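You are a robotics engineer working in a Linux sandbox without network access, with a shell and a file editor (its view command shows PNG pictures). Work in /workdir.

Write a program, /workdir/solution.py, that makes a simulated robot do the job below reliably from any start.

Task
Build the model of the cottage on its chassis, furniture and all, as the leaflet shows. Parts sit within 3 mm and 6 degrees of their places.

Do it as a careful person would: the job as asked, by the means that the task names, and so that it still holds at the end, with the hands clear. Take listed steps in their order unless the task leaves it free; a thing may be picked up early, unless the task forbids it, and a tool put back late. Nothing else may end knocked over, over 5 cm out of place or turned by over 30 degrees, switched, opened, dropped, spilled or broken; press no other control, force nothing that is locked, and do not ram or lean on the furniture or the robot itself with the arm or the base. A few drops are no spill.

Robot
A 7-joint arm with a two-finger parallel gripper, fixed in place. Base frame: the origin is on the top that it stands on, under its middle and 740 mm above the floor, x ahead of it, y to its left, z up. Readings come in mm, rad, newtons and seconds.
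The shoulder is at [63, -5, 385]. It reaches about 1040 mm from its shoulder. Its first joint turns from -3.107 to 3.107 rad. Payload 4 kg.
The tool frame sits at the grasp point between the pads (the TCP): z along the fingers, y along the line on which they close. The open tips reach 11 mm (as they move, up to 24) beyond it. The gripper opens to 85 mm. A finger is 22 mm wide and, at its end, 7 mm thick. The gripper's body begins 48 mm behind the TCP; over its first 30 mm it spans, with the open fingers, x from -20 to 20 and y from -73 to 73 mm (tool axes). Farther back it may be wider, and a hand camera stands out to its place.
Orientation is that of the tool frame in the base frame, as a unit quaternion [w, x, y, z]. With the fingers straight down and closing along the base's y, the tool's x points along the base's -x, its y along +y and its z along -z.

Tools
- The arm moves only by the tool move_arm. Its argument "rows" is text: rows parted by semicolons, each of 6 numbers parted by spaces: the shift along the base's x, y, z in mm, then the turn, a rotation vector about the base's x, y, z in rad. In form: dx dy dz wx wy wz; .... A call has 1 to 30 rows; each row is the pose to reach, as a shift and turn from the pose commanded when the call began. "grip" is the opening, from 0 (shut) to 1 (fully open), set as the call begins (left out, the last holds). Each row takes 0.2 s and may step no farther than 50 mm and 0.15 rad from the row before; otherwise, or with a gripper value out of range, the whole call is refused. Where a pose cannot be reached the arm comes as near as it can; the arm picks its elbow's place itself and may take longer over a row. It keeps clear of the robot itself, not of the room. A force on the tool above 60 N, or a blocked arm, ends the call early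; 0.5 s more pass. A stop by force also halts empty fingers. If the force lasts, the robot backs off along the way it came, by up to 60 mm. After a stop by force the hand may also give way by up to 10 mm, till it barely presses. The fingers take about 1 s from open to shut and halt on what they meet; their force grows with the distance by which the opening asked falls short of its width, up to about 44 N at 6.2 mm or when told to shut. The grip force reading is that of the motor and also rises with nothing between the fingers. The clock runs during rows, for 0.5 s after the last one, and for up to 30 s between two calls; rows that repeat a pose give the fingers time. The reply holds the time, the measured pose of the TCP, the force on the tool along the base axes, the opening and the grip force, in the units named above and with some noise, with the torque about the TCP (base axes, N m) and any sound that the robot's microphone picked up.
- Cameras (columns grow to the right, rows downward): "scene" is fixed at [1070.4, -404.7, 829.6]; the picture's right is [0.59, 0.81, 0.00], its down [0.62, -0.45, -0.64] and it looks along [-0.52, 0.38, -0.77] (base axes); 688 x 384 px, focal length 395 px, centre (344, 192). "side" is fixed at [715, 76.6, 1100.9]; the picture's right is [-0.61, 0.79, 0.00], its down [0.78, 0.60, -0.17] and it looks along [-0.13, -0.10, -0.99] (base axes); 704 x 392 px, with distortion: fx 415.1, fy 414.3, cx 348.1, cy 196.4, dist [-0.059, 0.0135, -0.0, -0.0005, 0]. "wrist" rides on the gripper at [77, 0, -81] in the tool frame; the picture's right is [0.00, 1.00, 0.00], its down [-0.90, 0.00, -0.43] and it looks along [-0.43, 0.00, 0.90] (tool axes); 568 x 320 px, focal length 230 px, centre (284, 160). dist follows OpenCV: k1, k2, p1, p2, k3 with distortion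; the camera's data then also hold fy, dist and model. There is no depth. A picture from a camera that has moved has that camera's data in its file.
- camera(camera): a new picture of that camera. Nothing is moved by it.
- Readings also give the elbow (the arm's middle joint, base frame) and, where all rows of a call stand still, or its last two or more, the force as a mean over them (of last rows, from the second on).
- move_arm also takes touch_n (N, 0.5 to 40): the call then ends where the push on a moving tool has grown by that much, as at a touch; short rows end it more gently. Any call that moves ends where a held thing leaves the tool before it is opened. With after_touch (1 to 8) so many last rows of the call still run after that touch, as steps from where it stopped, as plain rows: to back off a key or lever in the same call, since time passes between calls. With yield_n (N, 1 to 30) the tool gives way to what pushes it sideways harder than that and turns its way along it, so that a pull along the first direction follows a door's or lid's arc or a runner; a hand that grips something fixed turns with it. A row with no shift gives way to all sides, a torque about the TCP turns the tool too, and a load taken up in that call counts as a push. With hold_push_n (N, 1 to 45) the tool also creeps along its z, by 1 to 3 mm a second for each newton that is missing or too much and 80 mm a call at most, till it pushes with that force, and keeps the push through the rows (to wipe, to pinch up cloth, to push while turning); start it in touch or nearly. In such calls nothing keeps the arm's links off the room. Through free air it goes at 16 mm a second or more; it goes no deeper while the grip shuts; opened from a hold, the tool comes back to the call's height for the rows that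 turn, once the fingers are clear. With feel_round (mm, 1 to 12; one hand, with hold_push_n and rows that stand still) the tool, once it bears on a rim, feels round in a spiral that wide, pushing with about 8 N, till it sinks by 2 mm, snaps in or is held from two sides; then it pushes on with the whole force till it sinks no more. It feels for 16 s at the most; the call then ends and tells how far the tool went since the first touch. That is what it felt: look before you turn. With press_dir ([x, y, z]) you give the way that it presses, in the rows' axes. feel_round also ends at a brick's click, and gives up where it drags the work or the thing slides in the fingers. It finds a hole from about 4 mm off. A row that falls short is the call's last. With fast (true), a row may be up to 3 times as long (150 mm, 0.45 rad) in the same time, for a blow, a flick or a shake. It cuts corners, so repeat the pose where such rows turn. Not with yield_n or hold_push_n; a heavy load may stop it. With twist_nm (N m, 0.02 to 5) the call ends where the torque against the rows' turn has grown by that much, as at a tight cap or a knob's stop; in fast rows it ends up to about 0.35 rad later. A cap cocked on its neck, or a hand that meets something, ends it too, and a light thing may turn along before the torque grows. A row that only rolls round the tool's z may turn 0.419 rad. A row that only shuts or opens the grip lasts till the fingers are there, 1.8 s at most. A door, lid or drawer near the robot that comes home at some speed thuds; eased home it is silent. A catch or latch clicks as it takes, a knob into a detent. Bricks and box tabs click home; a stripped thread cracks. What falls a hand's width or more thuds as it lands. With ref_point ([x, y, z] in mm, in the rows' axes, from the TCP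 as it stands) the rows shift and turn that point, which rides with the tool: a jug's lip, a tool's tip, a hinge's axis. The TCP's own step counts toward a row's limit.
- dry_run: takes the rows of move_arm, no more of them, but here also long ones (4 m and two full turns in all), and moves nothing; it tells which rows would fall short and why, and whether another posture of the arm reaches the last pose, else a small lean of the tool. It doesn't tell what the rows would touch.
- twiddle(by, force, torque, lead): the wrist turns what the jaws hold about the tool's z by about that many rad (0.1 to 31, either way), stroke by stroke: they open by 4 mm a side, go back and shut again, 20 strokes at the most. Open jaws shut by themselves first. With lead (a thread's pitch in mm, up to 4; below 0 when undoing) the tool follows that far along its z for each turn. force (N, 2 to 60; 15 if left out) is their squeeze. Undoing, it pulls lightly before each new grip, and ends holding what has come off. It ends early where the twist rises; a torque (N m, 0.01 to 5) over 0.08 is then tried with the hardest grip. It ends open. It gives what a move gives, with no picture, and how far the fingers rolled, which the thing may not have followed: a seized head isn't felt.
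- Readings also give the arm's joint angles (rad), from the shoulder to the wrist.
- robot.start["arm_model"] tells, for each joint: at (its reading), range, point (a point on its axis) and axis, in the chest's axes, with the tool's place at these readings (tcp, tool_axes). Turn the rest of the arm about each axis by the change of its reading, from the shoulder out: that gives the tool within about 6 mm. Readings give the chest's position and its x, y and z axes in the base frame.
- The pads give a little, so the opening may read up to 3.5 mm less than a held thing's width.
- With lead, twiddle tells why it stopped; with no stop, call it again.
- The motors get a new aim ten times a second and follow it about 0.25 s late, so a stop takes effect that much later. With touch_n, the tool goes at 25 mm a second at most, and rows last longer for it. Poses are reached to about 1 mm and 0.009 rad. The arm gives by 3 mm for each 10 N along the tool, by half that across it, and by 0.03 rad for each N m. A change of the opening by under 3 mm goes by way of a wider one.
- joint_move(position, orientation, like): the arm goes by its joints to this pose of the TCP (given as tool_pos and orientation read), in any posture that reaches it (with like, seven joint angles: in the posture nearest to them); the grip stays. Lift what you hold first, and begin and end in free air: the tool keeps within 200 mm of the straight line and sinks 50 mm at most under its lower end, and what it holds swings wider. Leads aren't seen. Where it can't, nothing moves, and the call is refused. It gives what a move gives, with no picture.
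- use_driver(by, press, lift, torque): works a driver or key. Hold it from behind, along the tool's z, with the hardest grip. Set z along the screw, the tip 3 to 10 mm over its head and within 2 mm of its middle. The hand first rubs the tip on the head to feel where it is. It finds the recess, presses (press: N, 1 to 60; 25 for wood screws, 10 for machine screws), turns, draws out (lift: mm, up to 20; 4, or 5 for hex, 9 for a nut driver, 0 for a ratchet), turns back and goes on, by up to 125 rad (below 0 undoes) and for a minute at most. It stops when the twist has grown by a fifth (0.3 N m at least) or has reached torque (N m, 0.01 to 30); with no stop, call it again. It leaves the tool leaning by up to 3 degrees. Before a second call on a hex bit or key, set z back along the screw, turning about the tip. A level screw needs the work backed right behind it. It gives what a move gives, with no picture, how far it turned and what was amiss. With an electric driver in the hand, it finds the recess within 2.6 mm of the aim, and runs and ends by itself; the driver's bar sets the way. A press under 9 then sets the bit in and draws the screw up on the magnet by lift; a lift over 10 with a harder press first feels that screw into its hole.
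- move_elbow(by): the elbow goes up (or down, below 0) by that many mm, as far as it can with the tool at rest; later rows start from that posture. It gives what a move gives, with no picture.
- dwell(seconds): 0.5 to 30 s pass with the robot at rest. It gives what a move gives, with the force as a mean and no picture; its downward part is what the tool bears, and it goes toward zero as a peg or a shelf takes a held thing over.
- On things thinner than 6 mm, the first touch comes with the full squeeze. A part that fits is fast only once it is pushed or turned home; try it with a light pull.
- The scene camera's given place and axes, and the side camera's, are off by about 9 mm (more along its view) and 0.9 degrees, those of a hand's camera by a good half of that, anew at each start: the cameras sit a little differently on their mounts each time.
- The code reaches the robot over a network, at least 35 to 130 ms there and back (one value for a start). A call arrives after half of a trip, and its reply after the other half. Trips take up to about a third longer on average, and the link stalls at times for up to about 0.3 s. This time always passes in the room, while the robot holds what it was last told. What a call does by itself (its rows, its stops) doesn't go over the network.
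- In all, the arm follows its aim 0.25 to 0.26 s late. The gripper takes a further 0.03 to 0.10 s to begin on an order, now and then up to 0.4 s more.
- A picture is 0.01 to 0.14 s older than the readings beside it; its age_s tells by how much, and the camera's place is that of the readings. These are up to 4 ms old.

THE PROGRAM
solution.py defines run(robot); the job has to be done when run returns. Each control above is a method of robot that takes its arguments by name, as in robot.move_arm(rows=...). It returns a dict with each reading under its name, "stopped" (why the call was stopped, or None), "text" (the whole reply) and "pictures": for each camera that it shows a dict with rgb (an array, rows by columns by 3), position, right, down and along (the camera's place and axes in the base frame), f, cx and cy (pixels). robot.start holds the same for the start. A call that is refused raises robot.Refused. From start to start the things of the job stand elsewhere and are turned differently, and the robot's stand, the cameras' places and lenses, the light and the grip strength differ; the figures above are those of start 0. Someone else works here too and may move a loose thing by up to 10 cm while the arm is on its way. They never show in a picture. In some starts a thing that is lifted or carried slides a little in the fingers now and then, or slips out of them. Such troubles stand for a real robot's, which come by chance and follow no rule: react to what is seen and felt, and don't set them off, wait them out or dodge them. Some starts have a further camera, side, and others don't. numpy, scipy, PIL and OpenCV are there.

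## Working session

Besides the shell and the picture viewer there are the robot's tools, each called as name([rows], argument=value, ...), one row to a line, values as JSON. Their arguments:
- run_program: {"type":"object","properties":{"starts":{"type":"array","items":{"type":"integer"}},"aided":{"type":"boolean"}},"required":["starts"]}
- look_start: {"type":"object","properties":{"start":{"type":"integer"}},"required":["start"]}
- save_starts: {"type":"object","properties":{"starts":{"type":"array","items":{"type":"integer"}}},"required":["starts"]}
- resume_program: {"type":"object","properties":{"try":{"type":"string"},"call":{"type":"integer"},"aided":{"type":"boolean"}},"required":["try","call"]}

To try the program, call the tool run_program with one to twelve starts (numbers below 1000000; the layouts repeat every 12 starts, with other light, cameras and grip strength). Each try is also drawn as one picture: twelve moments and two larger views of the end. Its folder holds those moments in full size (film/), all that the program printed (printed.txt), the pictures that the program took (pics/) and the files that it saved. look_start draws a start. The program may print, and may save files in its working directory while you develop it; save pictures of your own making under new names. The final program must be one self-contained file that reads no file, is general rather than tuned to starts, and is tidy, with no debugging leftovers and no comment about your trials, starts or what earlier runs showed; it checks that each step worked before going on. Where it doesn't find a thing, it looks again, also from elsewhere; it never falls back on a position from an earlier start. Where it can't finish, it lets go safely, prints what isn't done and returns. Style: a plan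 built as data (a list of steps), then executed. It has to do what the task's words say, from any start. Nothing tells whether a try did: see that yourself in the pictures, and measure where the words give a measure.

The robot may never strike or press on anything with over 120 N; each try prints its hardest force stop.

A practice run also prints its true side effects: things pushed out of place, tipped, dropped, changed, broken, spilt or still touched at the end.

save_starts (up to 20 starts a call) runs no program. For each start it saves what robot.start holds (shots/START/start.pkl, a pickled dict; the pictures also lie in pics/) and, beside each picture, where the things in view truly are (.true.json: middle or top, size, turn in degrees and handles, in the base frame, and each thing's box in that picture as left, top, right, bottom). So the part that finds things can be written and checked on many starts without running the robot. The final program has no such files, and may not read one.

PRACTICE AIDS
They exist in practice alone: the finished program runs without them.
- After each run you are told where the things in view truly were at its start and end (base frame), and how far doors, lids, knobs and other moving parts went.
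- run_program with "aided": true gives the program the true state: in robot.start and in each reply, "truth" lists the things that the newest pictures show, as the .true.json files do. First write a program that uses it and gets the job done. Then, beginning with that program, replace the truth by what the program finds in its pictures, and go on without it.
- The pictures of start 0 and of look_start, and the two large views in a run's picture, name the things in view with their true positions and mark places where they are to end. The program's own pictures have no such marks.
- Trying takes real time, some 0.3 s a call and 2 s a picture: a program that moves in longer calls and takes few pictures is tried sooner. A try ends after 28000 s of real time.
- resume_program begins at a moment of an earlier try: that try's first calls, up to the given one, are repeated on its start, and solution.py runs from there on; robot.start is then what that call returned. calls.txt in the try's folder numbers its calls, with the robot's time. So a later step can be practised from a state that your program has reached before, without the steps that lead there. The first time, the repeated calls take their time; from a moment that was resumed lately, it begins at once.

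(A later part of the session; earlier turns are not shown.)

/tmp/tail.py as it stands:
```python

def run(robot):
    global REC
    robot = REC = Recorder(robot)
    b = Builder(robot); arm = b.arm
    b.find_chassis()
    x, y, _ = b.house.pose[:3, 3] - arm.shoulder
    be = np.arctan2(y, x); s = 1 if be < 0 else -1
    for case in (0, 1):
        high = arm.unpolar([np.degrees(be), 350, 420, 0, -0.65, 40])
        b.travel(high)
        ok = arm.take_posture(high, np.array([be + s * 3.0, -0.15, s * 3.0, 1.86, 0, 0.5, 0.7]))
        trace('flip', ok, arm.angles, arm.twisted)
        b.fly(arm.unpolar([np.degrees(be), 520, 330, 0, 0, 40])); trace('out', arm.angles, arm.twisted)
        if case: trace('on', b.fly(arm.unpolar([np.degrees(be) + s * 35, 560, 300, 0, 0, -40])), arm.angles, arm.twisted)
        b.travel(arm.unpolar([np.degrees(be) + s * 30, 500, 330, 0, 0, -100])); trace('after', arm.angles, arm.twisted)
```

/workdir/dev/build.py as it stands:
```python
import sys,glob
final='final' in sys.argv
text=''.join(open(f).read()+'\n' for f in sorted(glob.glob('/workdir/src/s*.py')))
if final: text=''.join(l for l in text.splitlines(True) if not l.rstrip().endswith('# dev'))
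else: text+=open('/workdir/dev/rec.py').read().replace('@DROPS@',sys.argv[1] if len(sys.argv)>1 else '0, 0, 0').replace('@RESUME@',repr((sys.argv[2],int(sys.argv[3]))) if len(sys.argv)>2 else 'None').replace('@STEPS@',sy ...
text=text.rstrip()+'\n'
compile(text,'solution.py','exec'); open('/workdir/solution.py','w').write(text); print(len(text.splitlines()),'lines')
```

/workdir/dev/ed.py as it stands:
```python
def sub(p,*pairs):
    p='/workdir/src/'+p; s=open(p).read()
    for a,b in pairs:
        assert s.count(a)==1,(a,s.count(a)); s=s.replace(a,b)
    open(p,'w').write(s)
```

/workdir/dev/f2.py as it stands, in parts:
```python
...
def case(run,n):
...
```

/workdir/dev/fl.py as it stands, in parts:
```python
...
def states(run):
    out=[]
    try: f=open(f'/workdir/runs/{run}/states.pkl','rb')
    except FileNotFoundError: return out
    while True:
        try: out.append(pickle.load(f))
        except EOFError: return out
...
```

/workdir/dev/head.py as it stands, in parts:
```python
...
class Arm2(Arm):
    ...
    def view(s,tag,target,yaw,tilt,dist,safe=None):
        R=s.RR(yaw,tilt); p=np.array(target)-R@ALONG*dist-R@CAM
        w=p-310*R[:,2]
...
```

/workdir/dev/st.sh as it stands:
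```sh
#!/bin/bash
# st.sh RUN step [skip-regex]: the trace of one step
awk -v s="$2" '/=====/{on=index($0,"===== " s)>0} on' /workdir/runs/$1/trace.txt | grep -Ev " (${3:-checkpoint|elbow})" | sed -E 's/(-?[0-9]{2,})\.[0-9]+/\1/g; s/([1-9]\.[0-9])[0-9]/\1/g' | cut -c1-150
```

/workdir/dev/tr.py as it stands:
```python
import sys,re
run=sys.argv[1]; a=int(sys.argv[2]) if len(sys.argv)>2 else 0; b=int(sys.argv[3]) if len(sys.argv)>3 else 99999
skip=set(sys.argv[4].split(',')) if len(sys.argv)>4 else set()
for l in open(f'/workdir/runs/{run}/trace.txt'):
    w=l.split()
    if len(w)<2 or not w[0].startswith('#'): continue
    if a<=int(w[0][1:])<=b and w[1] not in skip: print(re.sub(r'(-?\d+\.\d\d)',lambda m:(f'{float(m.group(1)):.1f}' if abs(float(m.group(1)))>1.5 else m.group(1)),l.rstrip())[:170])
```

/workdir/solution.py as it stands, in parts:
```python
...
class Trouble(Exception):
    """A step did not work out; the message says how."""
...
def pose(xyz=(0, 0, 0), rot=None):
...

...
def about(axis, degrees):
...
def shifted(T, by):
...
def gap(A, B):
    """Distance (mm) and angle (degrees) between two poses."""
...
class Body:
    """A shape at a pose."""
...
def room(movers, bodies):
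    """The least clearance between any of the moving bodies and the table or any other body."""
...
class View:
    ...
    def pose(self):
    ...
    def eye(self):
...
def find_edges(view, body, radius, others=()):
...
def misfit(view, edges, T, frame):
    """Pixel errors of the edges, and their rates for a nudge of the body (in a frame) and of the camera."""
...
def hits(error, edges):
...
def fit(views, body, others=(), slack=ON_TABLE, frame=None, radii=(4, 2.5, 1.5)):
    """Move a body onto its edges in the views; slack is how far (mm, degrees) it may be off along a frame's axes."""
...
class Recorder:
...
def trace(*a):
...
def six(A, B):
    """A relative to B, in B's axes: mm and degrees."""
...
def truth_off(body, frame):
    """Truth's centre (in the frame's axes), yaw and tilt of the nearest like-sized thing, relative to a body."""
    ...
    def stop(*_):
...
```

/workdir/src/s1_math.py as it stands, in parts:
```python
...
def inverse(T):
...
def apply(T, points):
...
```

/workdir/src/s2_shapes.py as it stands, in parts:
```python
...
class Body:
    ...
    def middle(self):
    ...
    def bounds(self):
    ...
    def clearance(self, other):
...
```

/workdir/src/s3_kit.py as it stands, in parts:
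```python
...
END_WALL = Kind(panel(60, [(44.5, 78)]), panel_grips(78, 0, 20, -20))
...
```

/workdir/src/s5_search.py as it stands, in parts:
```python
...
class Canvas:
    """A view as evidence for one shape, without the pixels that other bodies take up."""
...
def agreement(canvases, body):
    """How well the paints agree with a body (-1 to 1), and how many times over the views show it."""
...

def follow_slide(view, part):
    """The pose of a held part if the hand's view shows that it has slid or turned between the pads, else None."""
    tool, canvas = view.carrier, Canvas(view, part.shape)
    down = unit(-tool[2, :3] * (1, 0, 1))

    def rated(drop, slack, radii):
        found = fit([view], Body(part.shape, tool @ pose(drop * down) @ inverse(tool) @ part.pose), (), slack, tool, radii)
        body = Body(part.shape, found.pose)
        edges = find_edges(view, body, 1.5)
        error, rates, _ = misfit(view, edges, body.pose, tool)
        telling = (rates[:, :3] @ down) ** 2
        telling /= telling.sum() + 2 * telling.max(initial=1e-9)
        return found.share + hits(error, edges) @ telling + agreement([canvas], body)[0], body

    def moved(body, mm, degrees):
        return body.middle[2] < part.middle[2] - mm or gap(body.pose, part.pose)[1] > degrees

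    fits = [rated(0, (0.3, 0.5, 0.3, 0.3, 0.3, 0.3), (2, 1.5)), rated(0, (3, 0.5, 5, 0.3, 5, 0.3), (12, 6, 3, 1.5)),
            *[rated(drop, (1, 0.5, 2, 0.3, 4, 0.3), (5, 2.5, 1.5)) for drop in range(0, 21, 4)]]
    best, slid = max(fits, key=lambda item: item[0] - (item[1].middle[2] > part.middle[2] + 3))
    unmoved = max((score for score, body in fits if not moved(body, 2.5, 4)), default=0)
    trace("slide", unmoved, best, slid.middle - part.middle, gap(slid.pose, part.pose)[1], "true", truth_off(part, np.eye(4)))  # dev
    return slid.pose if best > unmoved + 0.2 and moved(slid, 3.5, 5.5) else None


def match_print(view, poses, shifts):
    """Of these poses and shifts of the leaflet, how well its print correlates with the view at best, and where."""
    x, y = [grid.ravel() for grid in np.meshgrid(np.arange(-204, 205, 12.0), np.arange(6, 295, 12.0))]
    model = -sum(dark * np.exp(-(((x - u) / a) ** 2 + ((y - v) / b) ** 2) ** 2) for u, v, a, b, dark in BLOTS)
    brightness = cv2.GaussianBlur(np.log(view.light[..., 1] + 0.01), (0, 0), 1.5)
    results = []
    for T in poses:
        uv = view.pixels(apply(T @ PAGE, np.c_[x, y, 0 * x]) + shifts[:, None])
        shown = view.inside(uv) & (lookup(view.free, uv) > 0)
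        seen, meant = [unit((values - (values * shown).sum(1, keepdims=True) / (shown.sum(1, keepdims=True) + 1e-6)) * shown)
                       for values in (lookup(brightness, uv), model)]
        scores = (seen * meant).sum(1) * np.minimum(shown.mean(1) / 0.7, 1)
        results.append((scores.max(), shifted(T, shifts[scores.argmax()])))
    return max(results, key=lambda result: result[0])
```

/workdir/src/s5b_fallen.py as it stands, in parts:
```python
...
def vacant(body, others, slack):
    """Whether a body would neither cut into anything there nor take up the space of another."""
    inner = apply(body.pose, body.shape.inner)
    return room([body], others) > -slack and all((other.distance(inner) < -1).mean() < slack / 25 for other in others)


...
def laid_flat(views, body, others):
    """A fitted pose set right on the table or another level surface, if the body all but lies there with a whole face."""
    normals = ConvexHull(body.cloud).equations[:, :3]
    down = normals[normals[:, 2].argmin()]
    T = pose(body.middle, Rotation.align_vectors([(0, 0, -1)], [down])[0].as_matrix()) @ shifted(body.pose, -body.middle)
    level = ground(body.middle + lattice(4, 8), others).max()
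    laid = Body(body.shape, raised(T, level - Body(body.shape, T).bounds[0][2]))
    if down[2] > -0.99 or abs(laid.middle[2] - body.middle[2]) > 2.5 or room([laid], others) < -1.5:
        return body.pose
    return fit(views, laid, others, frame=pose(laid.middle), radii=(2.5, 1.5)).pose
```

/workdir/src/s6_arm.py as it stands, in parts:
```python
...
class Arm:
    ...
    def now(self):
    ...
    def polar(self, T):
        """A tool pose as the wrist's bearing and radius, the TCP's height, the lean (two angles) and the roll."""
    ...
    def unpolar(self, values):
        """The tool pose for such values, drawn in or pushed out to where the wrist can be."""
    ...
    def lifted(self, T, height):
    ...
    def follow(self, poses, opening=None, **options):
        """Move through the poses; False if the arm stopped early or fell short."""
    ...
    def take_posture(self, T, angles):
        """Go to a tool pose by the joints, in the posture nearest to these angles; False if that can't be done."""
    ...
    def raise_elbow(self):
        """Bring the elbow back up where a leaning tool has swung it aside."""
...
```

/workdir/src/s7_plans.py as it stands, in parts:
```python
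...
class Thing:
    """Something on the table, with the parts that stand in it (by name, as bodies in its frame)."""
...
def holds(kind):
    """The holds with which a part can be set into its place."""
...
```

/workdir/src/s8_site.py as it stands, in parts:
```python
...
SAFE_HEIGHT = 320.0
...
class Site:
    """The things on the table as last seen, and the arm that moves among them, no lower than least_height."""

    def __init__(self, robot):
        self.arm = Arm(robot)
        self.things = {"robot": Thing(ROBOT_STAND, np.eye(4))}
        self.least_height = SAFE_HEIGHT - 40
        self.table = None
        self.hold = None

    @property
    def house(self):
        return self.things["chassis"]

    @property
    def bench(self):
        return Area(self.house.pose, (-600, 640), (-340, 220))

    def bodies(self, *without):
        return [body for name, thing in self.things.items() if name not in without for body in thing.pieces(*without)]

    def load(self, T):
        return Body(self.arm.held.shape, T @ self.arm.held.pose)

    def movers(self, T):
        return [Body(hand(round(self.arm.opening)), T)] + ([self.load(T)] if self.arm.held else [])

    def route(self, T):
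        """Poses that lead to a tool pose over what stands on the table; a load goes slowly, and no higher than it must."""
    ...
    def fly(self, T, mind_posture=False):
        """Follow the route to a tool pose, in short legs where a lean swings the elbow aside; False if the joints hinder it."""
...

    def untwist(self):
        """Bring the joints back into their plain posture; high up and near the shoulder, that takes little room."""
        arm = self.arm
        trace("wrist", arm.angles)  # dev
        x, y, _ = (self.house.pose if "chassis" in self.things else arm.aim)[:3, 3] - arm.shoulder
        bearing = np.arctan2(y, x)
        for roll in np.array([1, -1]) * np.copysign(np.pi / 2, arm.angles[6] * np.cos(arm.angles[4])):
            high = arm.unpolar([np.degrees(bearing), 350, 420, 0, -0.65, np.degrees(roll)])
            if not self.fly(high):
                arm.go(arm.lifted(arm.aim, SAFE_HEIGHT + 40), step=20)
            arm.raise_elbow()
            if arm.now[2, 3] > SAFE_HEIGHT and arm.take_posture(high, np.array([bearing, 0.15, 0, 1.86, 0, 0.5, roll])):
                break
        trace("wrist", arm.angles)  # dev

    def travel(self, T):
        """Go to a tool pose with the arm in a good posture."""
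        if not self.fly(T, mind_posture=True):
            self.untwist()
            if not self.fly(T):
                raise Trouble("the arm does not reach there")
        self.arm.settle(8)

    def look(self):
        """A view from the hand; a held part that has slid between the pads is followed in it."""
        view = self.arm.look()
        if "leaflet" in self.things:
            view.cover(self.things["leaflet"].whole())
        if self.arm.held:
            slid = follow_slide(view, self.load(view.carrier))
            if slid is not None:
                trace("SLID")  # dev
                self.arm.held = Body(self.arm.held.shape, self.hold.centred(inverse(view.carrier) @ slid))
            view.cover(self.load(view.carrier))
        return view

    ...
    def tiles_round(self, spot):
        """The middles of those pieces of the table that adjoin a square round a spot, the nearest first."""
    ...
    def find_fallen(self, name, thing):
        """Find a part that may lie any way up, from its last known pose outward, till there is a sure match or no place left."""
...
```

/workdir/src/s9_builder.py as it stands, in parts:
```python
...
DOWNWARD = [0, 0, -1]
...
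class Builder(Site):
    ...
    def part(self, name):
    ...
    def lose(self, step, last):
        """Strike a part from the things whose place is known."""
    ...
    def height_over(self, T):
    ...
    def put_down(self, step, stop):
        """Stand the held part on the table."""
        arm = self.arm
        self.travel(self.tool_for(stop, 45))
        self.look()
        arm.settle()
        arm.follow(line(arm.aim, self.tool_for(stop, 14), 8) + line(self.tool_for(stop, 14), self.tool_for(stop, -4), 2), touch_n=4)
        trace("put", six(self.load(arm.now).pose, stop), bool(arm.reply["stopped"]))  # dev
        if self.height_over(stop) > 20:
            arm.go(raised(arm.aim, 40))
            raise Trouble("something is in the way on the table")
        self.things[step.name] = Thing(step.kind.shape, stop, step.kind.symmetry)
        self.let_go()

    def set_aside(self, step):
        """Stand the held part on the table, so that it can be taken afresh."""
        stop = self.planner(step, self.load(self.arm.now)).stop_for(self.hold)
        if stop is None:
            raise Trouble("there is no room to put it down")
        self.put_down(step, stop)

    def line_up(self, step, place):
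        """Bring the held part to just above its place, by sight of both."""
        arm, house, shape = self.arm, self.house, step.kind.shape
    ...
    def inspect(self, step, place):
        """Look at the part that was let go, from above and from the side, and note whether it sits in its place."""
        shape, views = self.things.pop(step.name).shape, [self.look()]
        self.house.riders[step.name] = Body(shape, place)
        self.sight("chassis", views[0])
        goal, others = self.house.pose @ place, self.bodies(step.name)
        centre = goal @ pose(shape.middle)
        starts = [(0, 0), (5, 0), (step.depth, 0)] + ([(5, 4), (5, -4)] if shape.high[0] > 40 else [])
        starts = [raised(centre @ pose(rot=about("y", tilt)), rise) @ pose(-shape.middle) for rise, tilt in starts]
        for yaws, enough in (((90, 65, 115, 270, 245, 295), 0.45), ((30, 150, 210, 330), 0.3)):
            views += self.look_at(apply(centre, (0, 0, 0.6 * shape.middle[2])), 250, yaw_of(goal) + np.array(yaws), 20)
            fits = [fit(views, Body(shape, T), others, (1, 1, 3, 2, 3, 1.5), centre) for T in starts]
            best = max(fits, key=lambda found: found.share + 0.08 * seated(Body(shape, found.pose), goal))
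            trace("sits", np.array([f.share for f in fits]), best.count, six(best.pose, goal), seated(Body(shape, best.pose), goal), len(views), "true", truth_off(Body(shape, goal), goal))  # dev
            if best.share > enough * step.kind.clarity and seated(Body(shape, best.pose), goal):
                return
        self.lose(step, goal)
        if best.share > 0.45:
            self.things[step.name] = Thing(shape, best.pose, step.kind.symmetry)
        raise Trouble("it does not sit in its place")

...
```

```bash
cd /workdir; python dev/tr.py 024_start184 118 195 checkpoint,best,elbow | cut -c1-140; echo; python dev/tr.py 024_start188 230 256 checkpoint,best,elbow | cut -c1-140; python dev/tr.py 024_start182 222 250 checkpoint,best,elbow | cut -c1-140; python dev/tr.py 024_start186 400 418 checkpoint,best,elbow | cut -c1-140
```

```text
#118 sight rack 0.60 458 0.00 [-0.14 -0.38 0.00 0.00 0.00 -0.03]
#123 grip [0.24 -0.06 -0.30 0.08 0.08 -0.22] 6.2 6
#129 slide 0.59 0.98 [1.34 0.54 -6.6] 1.07 true [-0.00 0.30 -8.2 0.20 0.00]
#129 SLID
#129 sight chassis 0.79 509 0.00 [-0.05 -0.20 0.00 0.00 0.00 -0.01]
#132 slide 0.81 1.02 [0.82 0.48 -3.9] 0.90 true [-0.90 -0.60 -5.9 0.10 1.00]
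#132 SLID
#132 sight chassis 0.76 433 0.00 [0.22 0.03 0.00 0.00 0.00 0.01]
#135 down [0.46 0.27 11.2 -0.21 0.01 0.01] True
#136 push [-0.47 -0.55 6.8 0.26 -0.02 -0.90] chest axes: [[1.0, 0.0, 0.0001], [0.0, 1.0, 0.0001], [-0.0001, -0.0001, 1.0]]
#137 TROUBLE it does not go into its place
#140 slide 0.73 1.32 [-3.2 0.10 2.1] 6.9 true [-5.8 -0.30 0.70 0.20 10.0]
#140 SLID
#141 put [-0.39 -0.20 3.2 0.14 -0.07 -0.10] True
#144 plan 0.00 0.00 6 0.00 [0.00 0.00 15.0] place 1.00
#147 sight entrance wall 0.61 56 0.00 [3.8 -0.22 0.00 0.00 0.00 0.30]
#152 grip [0.54 0.09 -0.00 0.23 0.01 -0.18] 6.2 6
#155 slide 1.02 1.02 [2.7 0.61 1.6] 1.8 true [0.70 0.40 0.40 0.00 0.00]
#155 sight chassis 0.79 509 0.00 [-0.19 -0.07 0.00 0.00 0.00 -0.00]
#158 slide 0.82 0.98 [1.8 0.52 -3.9] 1.29 true [0.20 -0.10 -5.2 0.00 0.00]
#158 sight chassis 0.75 419 0.00 [-0.00 -0.11 0.00 0.00 0.00 0.00]
#160 down [0.51 -0.18 14.0 -0.01 -0.13 0.01] True
#161 push [0.51 -0.64 4.5 0.47 0.19 -0.91] chest axes: [[1.0, 0.0, 0.0001], [0.0, 1.0, 0.0001], [-0.0001, -0.0001, 1.0]]
#165 sight chassis 0.79 600 0.00 [-0.05 0.06 0.00 0.00 0.00 -0.02]
#167 sits [0.82 0.80 0.52 0.81 0.82] 163 [-0.71 0.66 0.72 0.42 0.60 -0.59] True 2 true [0.60 0.40 0.00 -0.80 0.00]
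#167 ===== end wall 356.0 50.4
#167 plan 0.00 0.00 6 0.00 [0.00 0.00 15.0] place 1.00
#170 sight rack 0.57 400 0.00 [-0.10 -0.04 0.00 0.00 0.00 0.07]
#175 grip [0.38 0.18 0.30 0.01 -0.32 0.01] 5.9 6
#179 slide 1.18 1.18 [-0.43 -0.23 0.53] 0.22 true [-0.20 -0.40 0.30 0.40 0.00]
#179 sight chassis 0.82 525 0.00 [0.37 0.28 0.00 0.00 0.00 -0.01]
#182 slide 1.22 1.22 [0.11 -0.41 0.20] 0.18 true [-0.50 -0.20 0.10 0.40 0.00]
#182 sight chassis 0.83 442 0.00 [-0.29 -0.25 0.00 0.00 0.00 -0.02]
#185 down [0.06 -0.04 -0.20 -0.03 -0.36 -0.17] True
#186 push [0.22 0.08 -0.60 0.09 -0.25 -0.17]
#190 sight chassis 0.86 648 0.00 [0.47 -0.16 0.00 0.00 0.00 -0.07]
#194 sits [0.83 0.67 0.57 0.68 0.64] 168 [-0.49 0.03 0.03 -0.00 -0.21 0.08] True 2 true [-0.20 0.10 0.00 0.30 0.00]
#194 ===== partition 404.1 52.6
#194 plan 0.00 0.00 6 0.00 [0.00 0.00 15.0] place 1.00

#230 sight rack 0.77 341 0.00 [-0.32 0.36 0.00 0.00 0.00 0.02]
#235 grip [-0.45 0.39 0.17 0.01 -0.01 0.11] 6.0 6
#238 slide 1.18 1.24 [-1.17 -0.18 -11.6] 1.21 true [-0.10 -0.00 -9.7 -0.50 0.00]
#238 sight chassis 0.81 518 0.00 [-0.26 0.61 0.00 0.00 0.00 -0.02]
#241 slide 1.08 1.32 [-1.40 -0.25 -11.8] 1.7 true [0.30 -0.10 -10.1 -0.50 0.00]
#241 SLID
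#241 sight chassis 0.78 390 0.00 [-0.14 -0.11 0.00 0.00 0.00 0.05]
#244 down [-0.11 -0.60 7.7 -0.11 -0.18 0.02] True
#245 push [-1.46 0.91 5.0 -0.21 0.51 -0.43] chest axes: [[1.0, 0.0, 0.0001], [0.0, 1.0, -0.0001], [-0.0001, 0.0001, 1.0]]
#249 sight chassis 0.77 632 0.00 [-0.00 -0.17 0.00 0.00 0.00 -0.07]
#253 sits [0.51 0.76 0.83 0.89 0.60] 175 [-5.9 -0.11 7.6 -0.19 9.3 -0.09] False 2 true [-0.50 -0.10 7.0 -0.50 10.0]
#255 sits [0.50 0.87 0.86 0.88 0.66] 271 [-5.9 -0.14 7.5 -0.18 9.4 -0.04] False 3 true [-0.50 -0.10 7.0 -0.50 10.0]
#255 TROUBLE it does not sit in its place
#255 plan 9.4 0.00 6 0.00 [0.00 0.00 15.0] place 1.00
#225 sits [0.90 0.59 0.46 0.54 0.60] 106 [0.12 0.27 -0.29 0.36 -0.20 0.06] True 2 true [-0.30 0.30 0.00 -0.30 0.00]
#225 ===== notched wall 436.1 85.5
#225 plan 0.00 0.00 6 0.00 [0.00 0.00 15.0] place 1.00
#228 sight rack 0.72 344 0.00 [0.24 0.18 0.00 0.00 0.00 0.19]
#231 grip [-0.04 0.29 0.50 0.00 0.00 0.12] 6.1 6
#234 slide 0.89 1.15 [0.04 -0.12 -4.8] 1.30 true [-0.10 0.70 0.70 -0.30 0.00]
#234 SLID
#234 sight chassis 0.81 355 0.00 [-0.04 0.00 0.00 0.00 0.00 0.04]
#237 slide 1.25 1.25 [-0.50 0.35 5.1] 1.31 true [-0.50 0.80 5.0 -0.30 1.00]
#237 sight chassis 0.75 300 0.00 [0.23 0.24 0.00 0.00 0.00 0.00]
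#240 down [0.39 -0.53 -2.2 -0.20 -0.13 -0.06] False
#241 push [-0.73 -0.61 -4.3 -0.29 0.08 -0.06]
#245 sight chassis 0.77 520 0.00 [-0.02 0.06 0.00 0.00 0.00 -0.09]
#247 sits [0.82 0.69 0.63 0.58 0.55] 269 [0.09 0.27 -0.18 0.17 0.17 0.20] True 2 true [0.50 -0.30 0.00 -0.30 0.00]
#247 ===== long wall 475.6 87.7
#247 plan 0.00 0.00 6 0.00 [0.00 0.00 15.0] place 1.00
#250 sight rack 0.85 389 0.00 [-0.19 -0.33 0.00 0.00 0.00 0.00]
#405 slide 1.35 1.7 [0.73 1.07 -3.7] 0.83 true [0.40 0.20 -0.60 0.30 0.00]
#405 SLID
#406 put [-0.30 0.34 -2.4 0.13 0.12 -0.06] False
#408 plan 0.00 0.00 10 0.00 [0.00 0.00 15.0] place 1.00
#414 sight post 4 0.76 47 0.00 [-0.99 0.31 0.00 0.00 0.00 -2.5]
#417 grip [0.08 0.64 -0.15 0.07 -0.14 0.13] 10.1 10
```

```bash
cd /workdir; cat > /tmp/e.py <<'E'
exec(open('/workdir/dev/ed.py').read())
s=open('/workdir/src/s5_search.py').read()
a,b=s.index('def follow_slide('),s.index('def match_print(')
s=s[:a]+'''def follow_slide(view, part):
    """The pose of a held part if the hand's view shows that it has sunk or swivelled between the pads, else None."""
    tool, canvas = view.carrier, Canvas(view, part.shape)
    plumb = tool @ pose(rot=about("y", np.degrees(np.arctan2(-tool[2, 0], -tool[2, 2]))))

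    def rated(drop, slack, radii):
        found = fit([view], Body(part.shape, shifted(part.pose, drop * plumb[:3, 2])), (), slack, plumb, radii)
        body = Body(part.shape, found.pose)
        edges = find_edges(view, body, 1.5)
        error, rates, _ = misfit(view, edges, body.pose, plumb)
        telling = rates[:, 2] ** 2
        telling /= telling.sum() + 2 * telling.max(initial=1e-9)
        return found.share + hits(error, edges) @ telling + agreement([canvas], body)[0], body

    def sunk(body):
        return (body.middle - part.middle) @ plumb[:3, 2]

    def swivelled(body):
        return gap(body.pose, part.pose)[1]

    fits = [rated(0, (0.3, 0.5, 0.3, 0.3, 0.3, 0.3), (2, 1.5)), rated(0, (3, 0.5, 5, 0.3, 5, 0.3), (12, 6, 3, 1.5)),
            *[rated(drop, (1, 0.5, 2, 0.3, 4, 0.3), (5, 2.5, 1.5)) for drop in range(0, 21, 4)]]
    best, slid = max(fits, key=lambda item: item[0] - (sunk(item[1]) < -3))
    unmoved = max((score for score, body in fits if sunk(body) < 2.5 and swivelled(body) < 4), default=0)
    trace("slide", unmoved, best, slid.middle - part.middle, gap(slid.pose, part.pose)[1], "true", truth_off(part, np.eye(4)))  # dev
    if best > unmoved + 0.2 and swivelled(slid) > 5:
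        return slid.pose
    if best > unmoved + 0.2 and sunk(slid) > 3.5:
        return rated(sunk(slid), (0, 0, 3, 0, 0, 0), (2.5, 1.5))[1].pose
    return None


'''+s[b:]
open('/workdir/src/s5_search.py','w').write(s)
sub('s8_site.py',('''trace("SLID")  # dev''','''trace("SLID", six(slid, self.load(view.carrier).pose))  # dev'''))
s=open('/workdir/src/s8_site.py').read()
a,b=s.index('    def untwist('),s.index('    def travel(')
s=s[:a]+'''    def untwist(self):
        """Bring the joints back into their plain posture; high up and with the wrist nearly straight, that takes little room."""
        arm = self.arm
        trace("wrist", arm.angles)  # dev
        x, y, _ = (self.house.pose if "chassis" in self.things else arm.aim)[:3, 3] - arm.shoulder
        bearing, roll = np.arctan2(y, x), np.copysign(np.pi / 2, arm.angles[6] * np.cos(arm.angles[4]))
        straight, *upright = [arm.unpolar([np.degrees(bearing), radius, 420, 0, lean, np.degrees(roll)])
                              for radius, lean in ((350, -0.65), (450, 0), (560, 0))]
        for start in [straight] * arm.wrist_over + [arm.lifted(arm.aim, SAFE_HEIGHT + 40), *upright]:
            self.fly(start)
            arm.raise_elbow()
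            if arm.now[2, 3] > SAFE_HEIGHT and arm.take_posture(straight, np.array([bearing, 0.15, 0, 1.86, 0, 0.5, roll])):
                break
        trace("wrist", arm.angles)  # dev

'''+s[b:]
open('/workdir/src/s8_site.py','w').write(s)
sub('s6_arm.py',('''    @property
    def twisted(self):
        """Whether the shoulder has swung round to face backward, or the wrist has come out of a lean upside down."""
        angles, bearing = self.angles, np.radians(self.polar(self.now)[0])
        backward = abs(angles[0] - bearing) > 1.7 and (angles[1] < -0.3 or abs(angles[0]) > 2.8)
        return backward or abs(angles[4]) > 1.8 and angles[5] < -0.2
''','''    @property
    def wrist_over(self):
        """Whether the wrist has come out of a lean upside down."""
        return bool(abs(self.angles[4]) > 1.8 and self.angles[5] < -0.2)

    @property
    def twisted(self):
        """Whether the wrist is upside down, or the shoulder has swung round to face backward."""
        (swivel, pitch), bearing = self.angles[:2], np.radians(self.polar(self.now)[0])
        return self.wrist_over or abs(swivel - bearing) > 1.7 and (pitch < -0.3 or abs(swivel) > 2.8)
'''))
sub('s9_builder.py',
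('''            raise Trouble("something is in the way on the table")
''','''            raise Trouble("something is in the way on the table")
        if self.height_over(stop) > 2 and stop[2, 2] > 0.99:
            arm.follow([arm.aim] * 4, hold_push_n=10, press_dir=DOWNWARD)
            trace("put pressed", six(self.load(arm.now).pose, stop))  # dev
'''),
('''        """Stand the held part on the table."""''','''        """Stand the held part on the table; where it touches early, a light push sets it level."""'''),
('''so that it can be taken afresh."""''','''so that it can be looked at and taken afresh."""'''),
('''        self.put_down(step, stop)

''','''        self.put_down(step, stop)
        self.lose(step, stop)

'''),
('''        if best.share > 0.45:
            self.things''','''        if best.share > 0.7:
            self.things'''))
E
python /tmp/e.py; python dev/build.py; cat /tmp/tail.py >> solution.py
```

```text
2456 lines
```

run_program(starts=[184], aided=true)

```text
start 184: the program ran to its end; ended at 114 s after 47 calls; force stops 0; side effects: none; picture: runs/027_start184/film.png
truly, at the start (base frame, mm): model chassis middle [298.0, 364.0, 23.0], turned 96.0 degrees; long wall middle [312.0, 44.0, 48.0], turned 95.0 degrees; notched wall middle [367.0, 49.0, 48.0], turned 95.0 degrees; end wall middle [426.0, -3.0, 48.0], turned 95.0 degrees; entrance wall middle [417.0, 111.0, 48.0], turned 95.0 degrees; partition wall middle [481.0, 2.0, 44.0], turned 95.0 degrees; porch railing middle [472.0, 115.0, 28.0], turned 95.0 degrees; outset window middle [444.0, 416.0, 19.0], turned 60.0 degrees; model bed middle [448.0, 245.0, 18.0], turned 156.0 degrees; model kitchen middle [515.0, 412.0, 18.0], turned 98.0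 degrees; model sofa middle [447.0, 344.0, 17.0], turned -146.0 degrees; porch post middle [459.0, 621.0, 47.0], turned 101.0 degrees; porch post middle [416.0, 613.0, 47.0], turned 101.0 degrees; porch post middle [451.0, 664.0, 47.0], turned 101.0 degrees; porch post middle [408.0, 656.0, 47.0], turned 101.0 degrees; main roof middle [292.0, 687.0, 27.0], turned 97.0 degrees
truly, at the end (base frame, mm): model chassis middle [298.0, 364.0, 23.0], turned 96.0 degrees; long wall middle [312.0, 44.0, 48.0], turned 95.0 degrees; notched wall middle [367.0, 49.0, 48.0], turned 95.0 degrees; end wall middle [426.0, -3.0, 48.0], turned 95.0 degrees; entrance wall middle [417.0, 111.0, 48.0], turned 95.0 degrees; partition wall middle [481.0, 2.0, 44.0], turned 95.0 degrees; porch railing middle [472.0, 115.0, 28.0], turned 95.0 degrees; outset window middle [444.0, 416.0, 19.0], turned 60.0 degrees; model bed middle [448.0, 245.0, 18.0], turned 156.0 degrees; model kitchen middle [515.0, 412.0, 18.0], turned 98.0 degrees; model sofa middle [447.0, 344.0, 17.0], turned -146.0 degrees; porch post middle [459.0, 621.0, 47.0], turned 101.0 degrees; porch post middle [416.0, 613.0, 47.0], turned 101.0 degrees; porch post middle [451.0, 664.0, 47.0], turned 101.0 degrees; porch post middle [408.0, 656.0, 47.0], turned 101.0 degrees; main roof middle [292.0, 687.0, 27.0], turned 97.0 degrees
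```

```bash
cd /workdir; for r in runs/027_*; do cut -c1-200 $r/trace.txt; done; dev/st.sh 024_start189 "steps" "checkpoint|elbow|best|fallen" | head -24; python dev/tr.py 024_start184 503 720 checkpoint,elbow,slide | cut -c1-140 | head -50
```

```text
#2 hint 0.37 [277.69 372.81 0.00] 95.78
#5 confirm [0.81]
#14 cal [0.81 0.94 0.95 0.94 0.95]
#14 calibrated 0.91 [292.00 348.19 0.00] 95.77 [-2.07 1.34 5.98 -0.18 0.49 0.05]
#18 flip True [-2.00 -0.16 -2.87 1.85 -0.21 0.48 0.94] False
#20 out [-1.91 -0.60 -2.62 1.34 -0.29 1.28 0.97] True
#20 wrist [-1.91 -0.60 -2.62 1.34 -0.29 1.28 0.97]
#22 wrist [0.95 0.16 -0.04 1.85 0.02 0.48 1.56]
#28 elbow 110.43
#31 after [0.52 0.51 0.10 1.43 -0.05 1.21 -1.70] False
#38 flip True [-2.00 -0.16 -2.88 1.85 -0.21 0.49 0.95] False
#40 out [-1.91 -0.60 -2.62 1.34 -0.30 1.28 0.98] True
#41 on True [-2.37 -0.83 -2.19 1.21 -0.65 1.41 -0.22] True
#41 elbow 136.76
#42 wrist [-2.75 -0.68 -3.03 1.23 -0.07 1.24 -0.60]
#44 wrist [0.96 0.16 -0.02 1.85 0.01 0.48 -1.58]
#47 after [0.59 0.51 0.22 1.44 -0.11 1.20 -1.65] False
#721 ===== steps 1669 645
#721 plan 15 15 28 0.00 [0.00 0.00 15] place 1.0
#724 sight steps 0.46 93 0.00 [1.6 1.4 0.00 0.00 0.00 -2.9]
#727 grip [0.04 1.2 -8.4 0.44 0.09 0.02] 44 28
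#732 sight steps 0.43 118 0.00 [-1.5 0.56 0.00 0.00 0.00 0.57]
#758 locate steps 0.54 0.84 0.97 [426 -319 0.00] 160 10
#758 TROUBLE the fingers did not close on it
#758 plan 15 15 28 0.00 [0.00 0.00 15] place 1.0
#762 sight steps 0.79 93 0.00 [-0.73 0.00 0.00 0.00 0.00 -0.39]
#765 grip [-0.06 -0.81 -8.5 0.17 0.21 -0.03] 44 28
#770 sight steps 0.86 88 0.00 [-0.09 -0.04 0.00 0.00 0.00 -0.18]
#770 TROUBLE the fingers did not close on it
#770 plan 30 30 28 0.00 [0.00 0.00 15] place 1.0
#776 sight steps 0.79 93 0.00 [-0.12 -0.16 0.00 0.00 0.00 -0.65]
#779 grip [-0.21 -0.90 -9.7 0.21 -0.34 -0.02] 44 28
#785 sight steps 0.83 88 0.00 [-0.59 0.30 0.00 0.00 0.00 0.10]
#785 TROUBLE the fingers did not close on it
#785 FALLEN [437 -303 134]
#806 FOUND [427 -320 14] 0.18 [-0.01 -0.11 0.17 0.01 0.18 0.14] true -
#806 plan 0.00 0.00 28 0.00 [0.00 0.00 15] table 1.0
#810 sight steps 0.85 93 0.00 [0.11 -0.19 0.00 0.00 0.00 0.19]
#813 grip [-0.03 1.3 -8.2 0.19 0.13 0.22] 45 28
#818 sight steps 0.83 88 0.00 [-0.23 0.06 -0.00 -0.00 -0.00 -0.39]
#818 TROUBLE the fingers did not close on it
#503 TROUBLE it slipped from the fingers
#503 FALLEN [389.6 366.7 215.2]
#519 fallen 40 0.61 0.74 [451.0 407.1 15.2] 6
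#525 best 0.60 0.73 [450.8 407.1 15.0] 9
#525 FOUND [450.8 407.1 15.0] 72.8 [0.00 0.00 0.00 -0.00 -0.00 0.00] true [0.20 -0.10 0.00 0.10 74.0]
#525 plan 17.2 0.00 78.0 0.00 [0.00 0.00 15.0] table 0.00
#529 sight long wall 0.67 202 0.00 [-0.09 0.04 -0.15 0.00 -0.06 -0.02]
#534 grip [-2.5 -1.9 -5.6 -0.23 -0.40 0.07] 14.8 78.0
#538 sight long wall 0.25 145 0.00 [-1.8 -1.47 4.6 -0.05 2.5 0.76]
#552 fallen 40 0.47 0.70 [418.9 424.9 13.2] 6
#558 best 0.51 0.66 [419.1 425.0 13.2] 9
#558 FOUND [419.1 425.0 13.2] 97.8 [0.00 0.00 0.00 0.00 -0.00 -0.00] true [8.9 -3.0 -1.20 0.70 83.0]
#558 TROUBLE the fingers did not close on it
#558 plan 8.4 0.00 78.0 0.00 [0.00 0.00 15.0] table 0.00
#561 sight long wall 0.61 167 0.00 [-0.67 -0.04 0.00 -0.00 0.08 -0.01]
#564 grip [-0.00 -0.09 -20.3 0.08 0.00 0.10] 85.2 78.0
#569 sight long wall 0.64 198 0.00 [0.30 0.01 -0.04 0.00 -0.00 0.00]
#569 TROUBLE the fingers did not close on it
#569 FALLEN [446.1 470.7 204.9]
#586 fallen 40 0.54 0.58 [428.0 419.7 14.8] 6
#592 best 0.48 0.50 [440.3 418.8 25.1] 9
#592 fallen 140 0.35 0.50 [549.5 375.6 63.4] 9
#599 best 0.48 0.50 [440.3 418.8 25.1] 12
#599 FOUND [440.3 418.8 25.1] 64.3 [-0.00 0.00 -0.00 -0.00 -0.00 0.00] true [-12.3 3.2 -13.1 2.0 83.0]
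#599 plan 64.3 0.00 6.0 0.00 [0.00 0.00 15.0] table 1.00
#606 sight long wall 0.16 117 0.00 [-8.4 -1.16 1.5 -0.07 1.43 0.69]
#610 sight long wall 0.42 232 0.00 [0.19 -0.36 0.77 -0.05 1.05 0.51]
#618 grip [-0.18 -0.11 0.62 -0.17 -0.16 0.22] 0.00 6.0
#624 sight long wall 0.45 233 0.00 [0.27 -0.32 0.69 -0.05 0.91 0.44]
#624 TROUBLE the fingers did not close on it
#624 plan 40.8 60.0 78.0 0.00 [0.00 0.00 15.0] slot 0.00
#631 sight long wall 0.36 223 0.00 [1.11 -0.08 0.29 -0.02 0.46 0.22]
#636 grip [0.05 -0.23 0.37 -0.25 0.03 -0.11] 0.20 78.0
#642 sight long wall 0.15 171 0.00 [-2.7 1.5 -3.5 -0.17 3.4 1.6]
#654 fallen 40 0.60 0.85 [441.1 410.7 2.7] 6
#663 best 0.58 0.90 [440.9 410.8 2.2] 9
#663 FOUND [440.9 410.8 2.3] 92.4 [0.00 -0.00 0.00 -0.00 0.00 0.00] true [1.10 -0.80 0.70 0.10 90.0]
#663 TROUBLE the fingers did not close on it
#663 plan 2.4 0.00 78.0 0.00 [0.00 0.00 15.0] table 0.00
#666 sight long wall 0.69 200 0.00 [-0.09 -0.01 -0.34 -0.00 -0.00 0.00]
#671 grip [-5.3 -3.2 -12.7 0.18 -0.29 0.04] 0.00 78.0
#677 sight long wall 0.05 221 0.00 [-2.8 0.08 1.8 -0.01 -3.5 0.15]
#689 fallen 40 0.06 0.21 [336.8 57.7 47.2] 6
#689 best 0 0 [441.2 410.8 2.3] 6
#689 fallen 140 0.00 0.42 [386.9 384.9 53.4] 6
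#698 best 0.07 0.43 [372.1 396.2 38.3] 9
#711 fallen 140 0.23 0.44 [475.8 68.2 25.9] 6
#719 best 0.30 0.44 [471.6 68.0 20.0] 18
```

```bash
cd /workdir; cat > /tmp/e.py <<'E'
exec(open('/workdir/dev/ed.py').read())
sub('s5b_fallen.py',
('''    """Whether a body would neither cut into anything there nor take up the space of another."""
    inner = apply(body.pose, body.shape.inner)
    return room([body], others) > -slack and''','''    """Whether a body would neither take up the space of another nor cut into any that is not easily pushed aside."""
    inner = apply(body.pose, body.shape.inner)
    firm = [other for other in others if other.shape.radius > min(body.shape.radius, 45) or other.bounds[0][2] > 2]
    return room([body], firm) > -slack and'''),
('''    if down[2] > -0.99 or abs(laid.middle[2] - body.middle[2]) > 2.5 or room([laid], others) < -1.5:
''','''    cuts_in = any(laid.clearance(other) < min(body.clearance(other), 0) - 1.5 for other in others)
    if down[2] > -0.99 or abs(laid.middle[2] - body.middle[2]) > 2.5 or cuts_in:
'''))
E
python /tmp/e.py; cat src/s2_shapes.py | sed -n '95,175p'; cat dev/f2.py | head -50
```

```text
    def same_face(self, a, b):
        planes = np.vstack([np.c_[self.normals.reshape(-1, 3), self.offsets.ravel() / 10], np.zeros(4)])
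        return (self.paints[a] == self.paints[b]) & (np.abs(planes[a] - planes[b]).max(1) < 0.05)

    def clear_edges(self, eye, focal):
        """The edge points that the eye sees with no other edge close by, and the paints on their two sides."""
        reach = np.linalg.norm(self.points - eye, axis=1)
        rays = (self.points - eye) / reach[:, None]
        seen = np.flatnonzero(self.cast(eye, rays)[0] > reach - 0.3)
        side = unit(np.cross(rays[seen], self.tangents[seen])) / focal
        far_a, near_a, near_b, far_b = [self.cast(eye, rays[seen] + k * side)[1] for k in (-2.2, -0.5, 0.5, 2.2)]
        clear = ~self.same_face(near_a, near_b) & self.same_face(far_a, near_a) & self.same_face(near_b, far_b)
        return seen[clear], self.paints[near_a[clear]], self.paints[near_b[clear]]


@dataclass(eq=False)
class Body:
    """A shape at a pose."""
    shape: Shape
    pose: np.ndarray

    def middle(self):
        return apply(self.pose, self.shape.middle)

    def cloud(self):
        return apply(self.pose, self.shape.cloud)

    def bounds(self):
        corners = apply(self.pose, self.shape.corners)
        return corners.min(0), corners.max(0)

    def local(self, points):
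        return (points - self.pose[:3, 3]) @ self.pose[:3, :3]

    def distance(self, points):
        local = self.local(points)
        rough = functools.reduce(np.maximum, np.maximum(self.shape.low - local, local - self.shape.high).T)
        near = rough < 30
        rough[near] = self.shape.distance(local[near])
        return rough

    def clearance(self, other):
        apart = max(*(self.bounds[0] - other.bounds[1]), *(other.bounds[0] - self.bounds[1]))
        return apart if apart > 30 else min(self.distance(other.cloud).min(), other.distance(self.cloud).min())

    def hides(self, eye, points):
        """Which of the points this body hides from the eye."""
        reach = np.linalg.norm(points - eye, axis=1)
        rays, way = (points - eye) / reach[:, None], self.middle - eye
        hidden = (way @ way - (rays @ way) ** 2 < self.shape.radius ** 2) & (rays @ way - self.shape.radius < reach)
        if hidden.any():
            hidden[hidden] = self.shape.cast(self.local(eye), rays[hidden] @ self.pose[:3, :3])[0] < reach[hidden] - 0.7
        return hidden


@functools.lru_cache(maxsize=8)
def joined(shape, *bodies):
    """A shape together with bodies that are placed in its frame, less the hollows that they fill."""
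    kept = [solid for solid, pocket in zip(shape.solids, shape.pockets)
            if not pocket or all(body.distance(solid.corners).max() > 1 for body in bodies)]
    more = [solid.moved(body.pose) for body in bodies for solid in body.shape.solids]
    return Shape(*kept, *more, spacing=5) if more else shape


def room(movers, bodies):
    """The least clearance between any of the moving bodies and the table or any other body."""
    lowest = min(mover.bounds[0][2] for mover in movers)
    return min([lowest] + [mover.clearance(body) for mover in movers for body in bodies])


def ground(points, bodies):
    """The height of the highest surface under each point."""
    heights = np.arange(0.25, points[:, 2].max(), 0.5)
    columns = points[:, None] * (1, 1, 0) + heights[:, None] * (0, 0, 1)
    solid = np.any([body.distance(columns.reshape(-1, 3)) < 0 for body in bodies], axis=0).reshape(len(points), -1)
    return (solid * (heights + 0.25) * (heights < points[:, 2:])).max(1, initial=0)
exec(open("/workdir/dev/fl.py").read().split("if __na"+"me__")[0])
_R={}
def case(run,n):
    R=_R.get(run) or _R.setdefault(run,Run(run)); st=[s for s in states(run) if s['n']==n][0]
    a=max(int(l.split()[0][1:]) for l in R.lines if (' FALLEN ' in l or ' sight ' in l) and int(l.split()[0][1:])<n)
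    th=things_of(st); name=st['step']; found=th.pop(name,None)
    others=[b for t in th.values() for b in t.pieces()]
    ns=[k for k in R.cams if a<k<=n]; V=[R.view(k) for k in ns]
    for v in V: v.cover(th['leaflet'].whole())
    shape=STEP[name].kind.shape; size=np.sort(shape.high-shape.low)
    tr=[t for k in ns for t in (R.L[k][2].get('truth') or []) if np.abs(np.sort(t['size'])-size).max()<7 and (name.split()[0] in t['name'] or 'wall' not in name)]
    return dict(R=R,st=st,th=th,found=found,others=others,V=V,ns=ns,shape=shape,truth=tr[-1] if tr else None,name=name)
def show(c,T=None,views=None,size=330,at=None):
    b=Body(c['shape'],c['found'].pose if T is None else T); r=c['shape'].radius+25
    mid=b.middle if at is None else np.array(at)
    ims=[]
    for k in views or range(min(len(c['V']),9)):
        im=draw(c['V'][k],[b],2,crop=Body(Shape(box(r,r,(-r/2,r/2))),pose(mid)),size=size); cv2.putText(im,str(c['ns'][k]),(3,15),0,.5,(255,255,0),1)
        ims.append(cv2.copyMakeBorder(im,0,max(size-im.shape[0],0),0,max(size-im.shape[1],0),0)[:size,:size])
    return ims
```

```bash
cd /workdir; grep -n "FOUND\|slide\|hold " runs/020_start164/trace.txt runs/018_start152/trace.txt | head -5 | cut -c1-140; cat > /tmp/t.py <<'E'
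exec(open('/workdir/dev/f2.py').read())
def keep_state(*a): pass
def trace(*a): print(*a)
run='020_start164'
n=states(run)[0]['n']; c=case(run,n)
S=Site.__new__(Site); S.things=dict(c['th'])
class Tb:
    def within(s,p): return np.full(np.shape(p)[:-1],50.0)[()]
S.table=Tb(); V=c['V']; q=[V[:6],V[6:9]]
S.look_round=lambda *a: q.pop(0) if q else []
S.find_fallen(c['name'],Thing(c['shape'],c['st']['lost'],1)); print(S.tiles_round(np.array([400.,0,0]))[:2])
v=V[0]; print(follow_slide(v,Body(END_WALL.shape,v.carrier@inverse(holds(END_WALL)[12].tool))))
E
timeout 300 python /tmp/t.py && python dev/build.py "1.2,2,3"
```

```text
runs/020_start164/trace.txt:22:#48 hold 0.63 0.66 63 [0.28 0.28 0.27 -0.05 -1.27 0.04] true [0.20 0.60 -1.00 0.00 0.00]
runs/020_start164/trace.txt:24:#51 hold 0.60 0.63 62 [0.23 0.26 0.35 -0.06 -1.36 0.04] true [0.40 0.00 -0.00 0.00 0.00]
runs/020_start164/trace.txt:41:#93 FOUND [425.37 -568.60 18.07] 0.58 [-0.20 0.11 -0.51 0.36 0.46 0.20] true [0.60 0.60 -0.10 -0.20 0.00]
runs/020_start164/trace.txt:46:#104 hold 0.61 0.77 167 [0.16 0.63 0.48 -0.16 -0.52 0.05] true [0.40 -0.10 0.70 -0.30 0.00]
runs/020_start164/trace.txt:48:#107 hold 0.62 0.79 168 [0.17 0.64 0.49 -0.18 -0.56 0.05] true [0.60 0.60 -0.00 -0.30 0.00]
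fallen 40 0.4405781962792068 0.8644924679922626 [ 425.33 -568.62   17.9 ] 6
best 0.2571194452578717 0.80010467450305 [ 425.35 -568.59   18.1 ] 9
FOUND [ 425.37 -568.61   18.06] 0.6057089205799081 [-0.19  0.13 -0.5   0.4   0.46  0.16] true 0
[array([160.,   0.,   0.]), array([ 400., -240.,    0.])]
slide -0.00939304699527746 0.30128420615163864 [  0.09   0.61 -15.79] 0.688541201545722 true 0
[[   0.03   -1.      0.    363.05]
 [   1.      0.03   -0.   -574.28]
 [   0.      0.      1.    118.66]
 [   0.      0.      0.      1.  ]]
2458 lines
```

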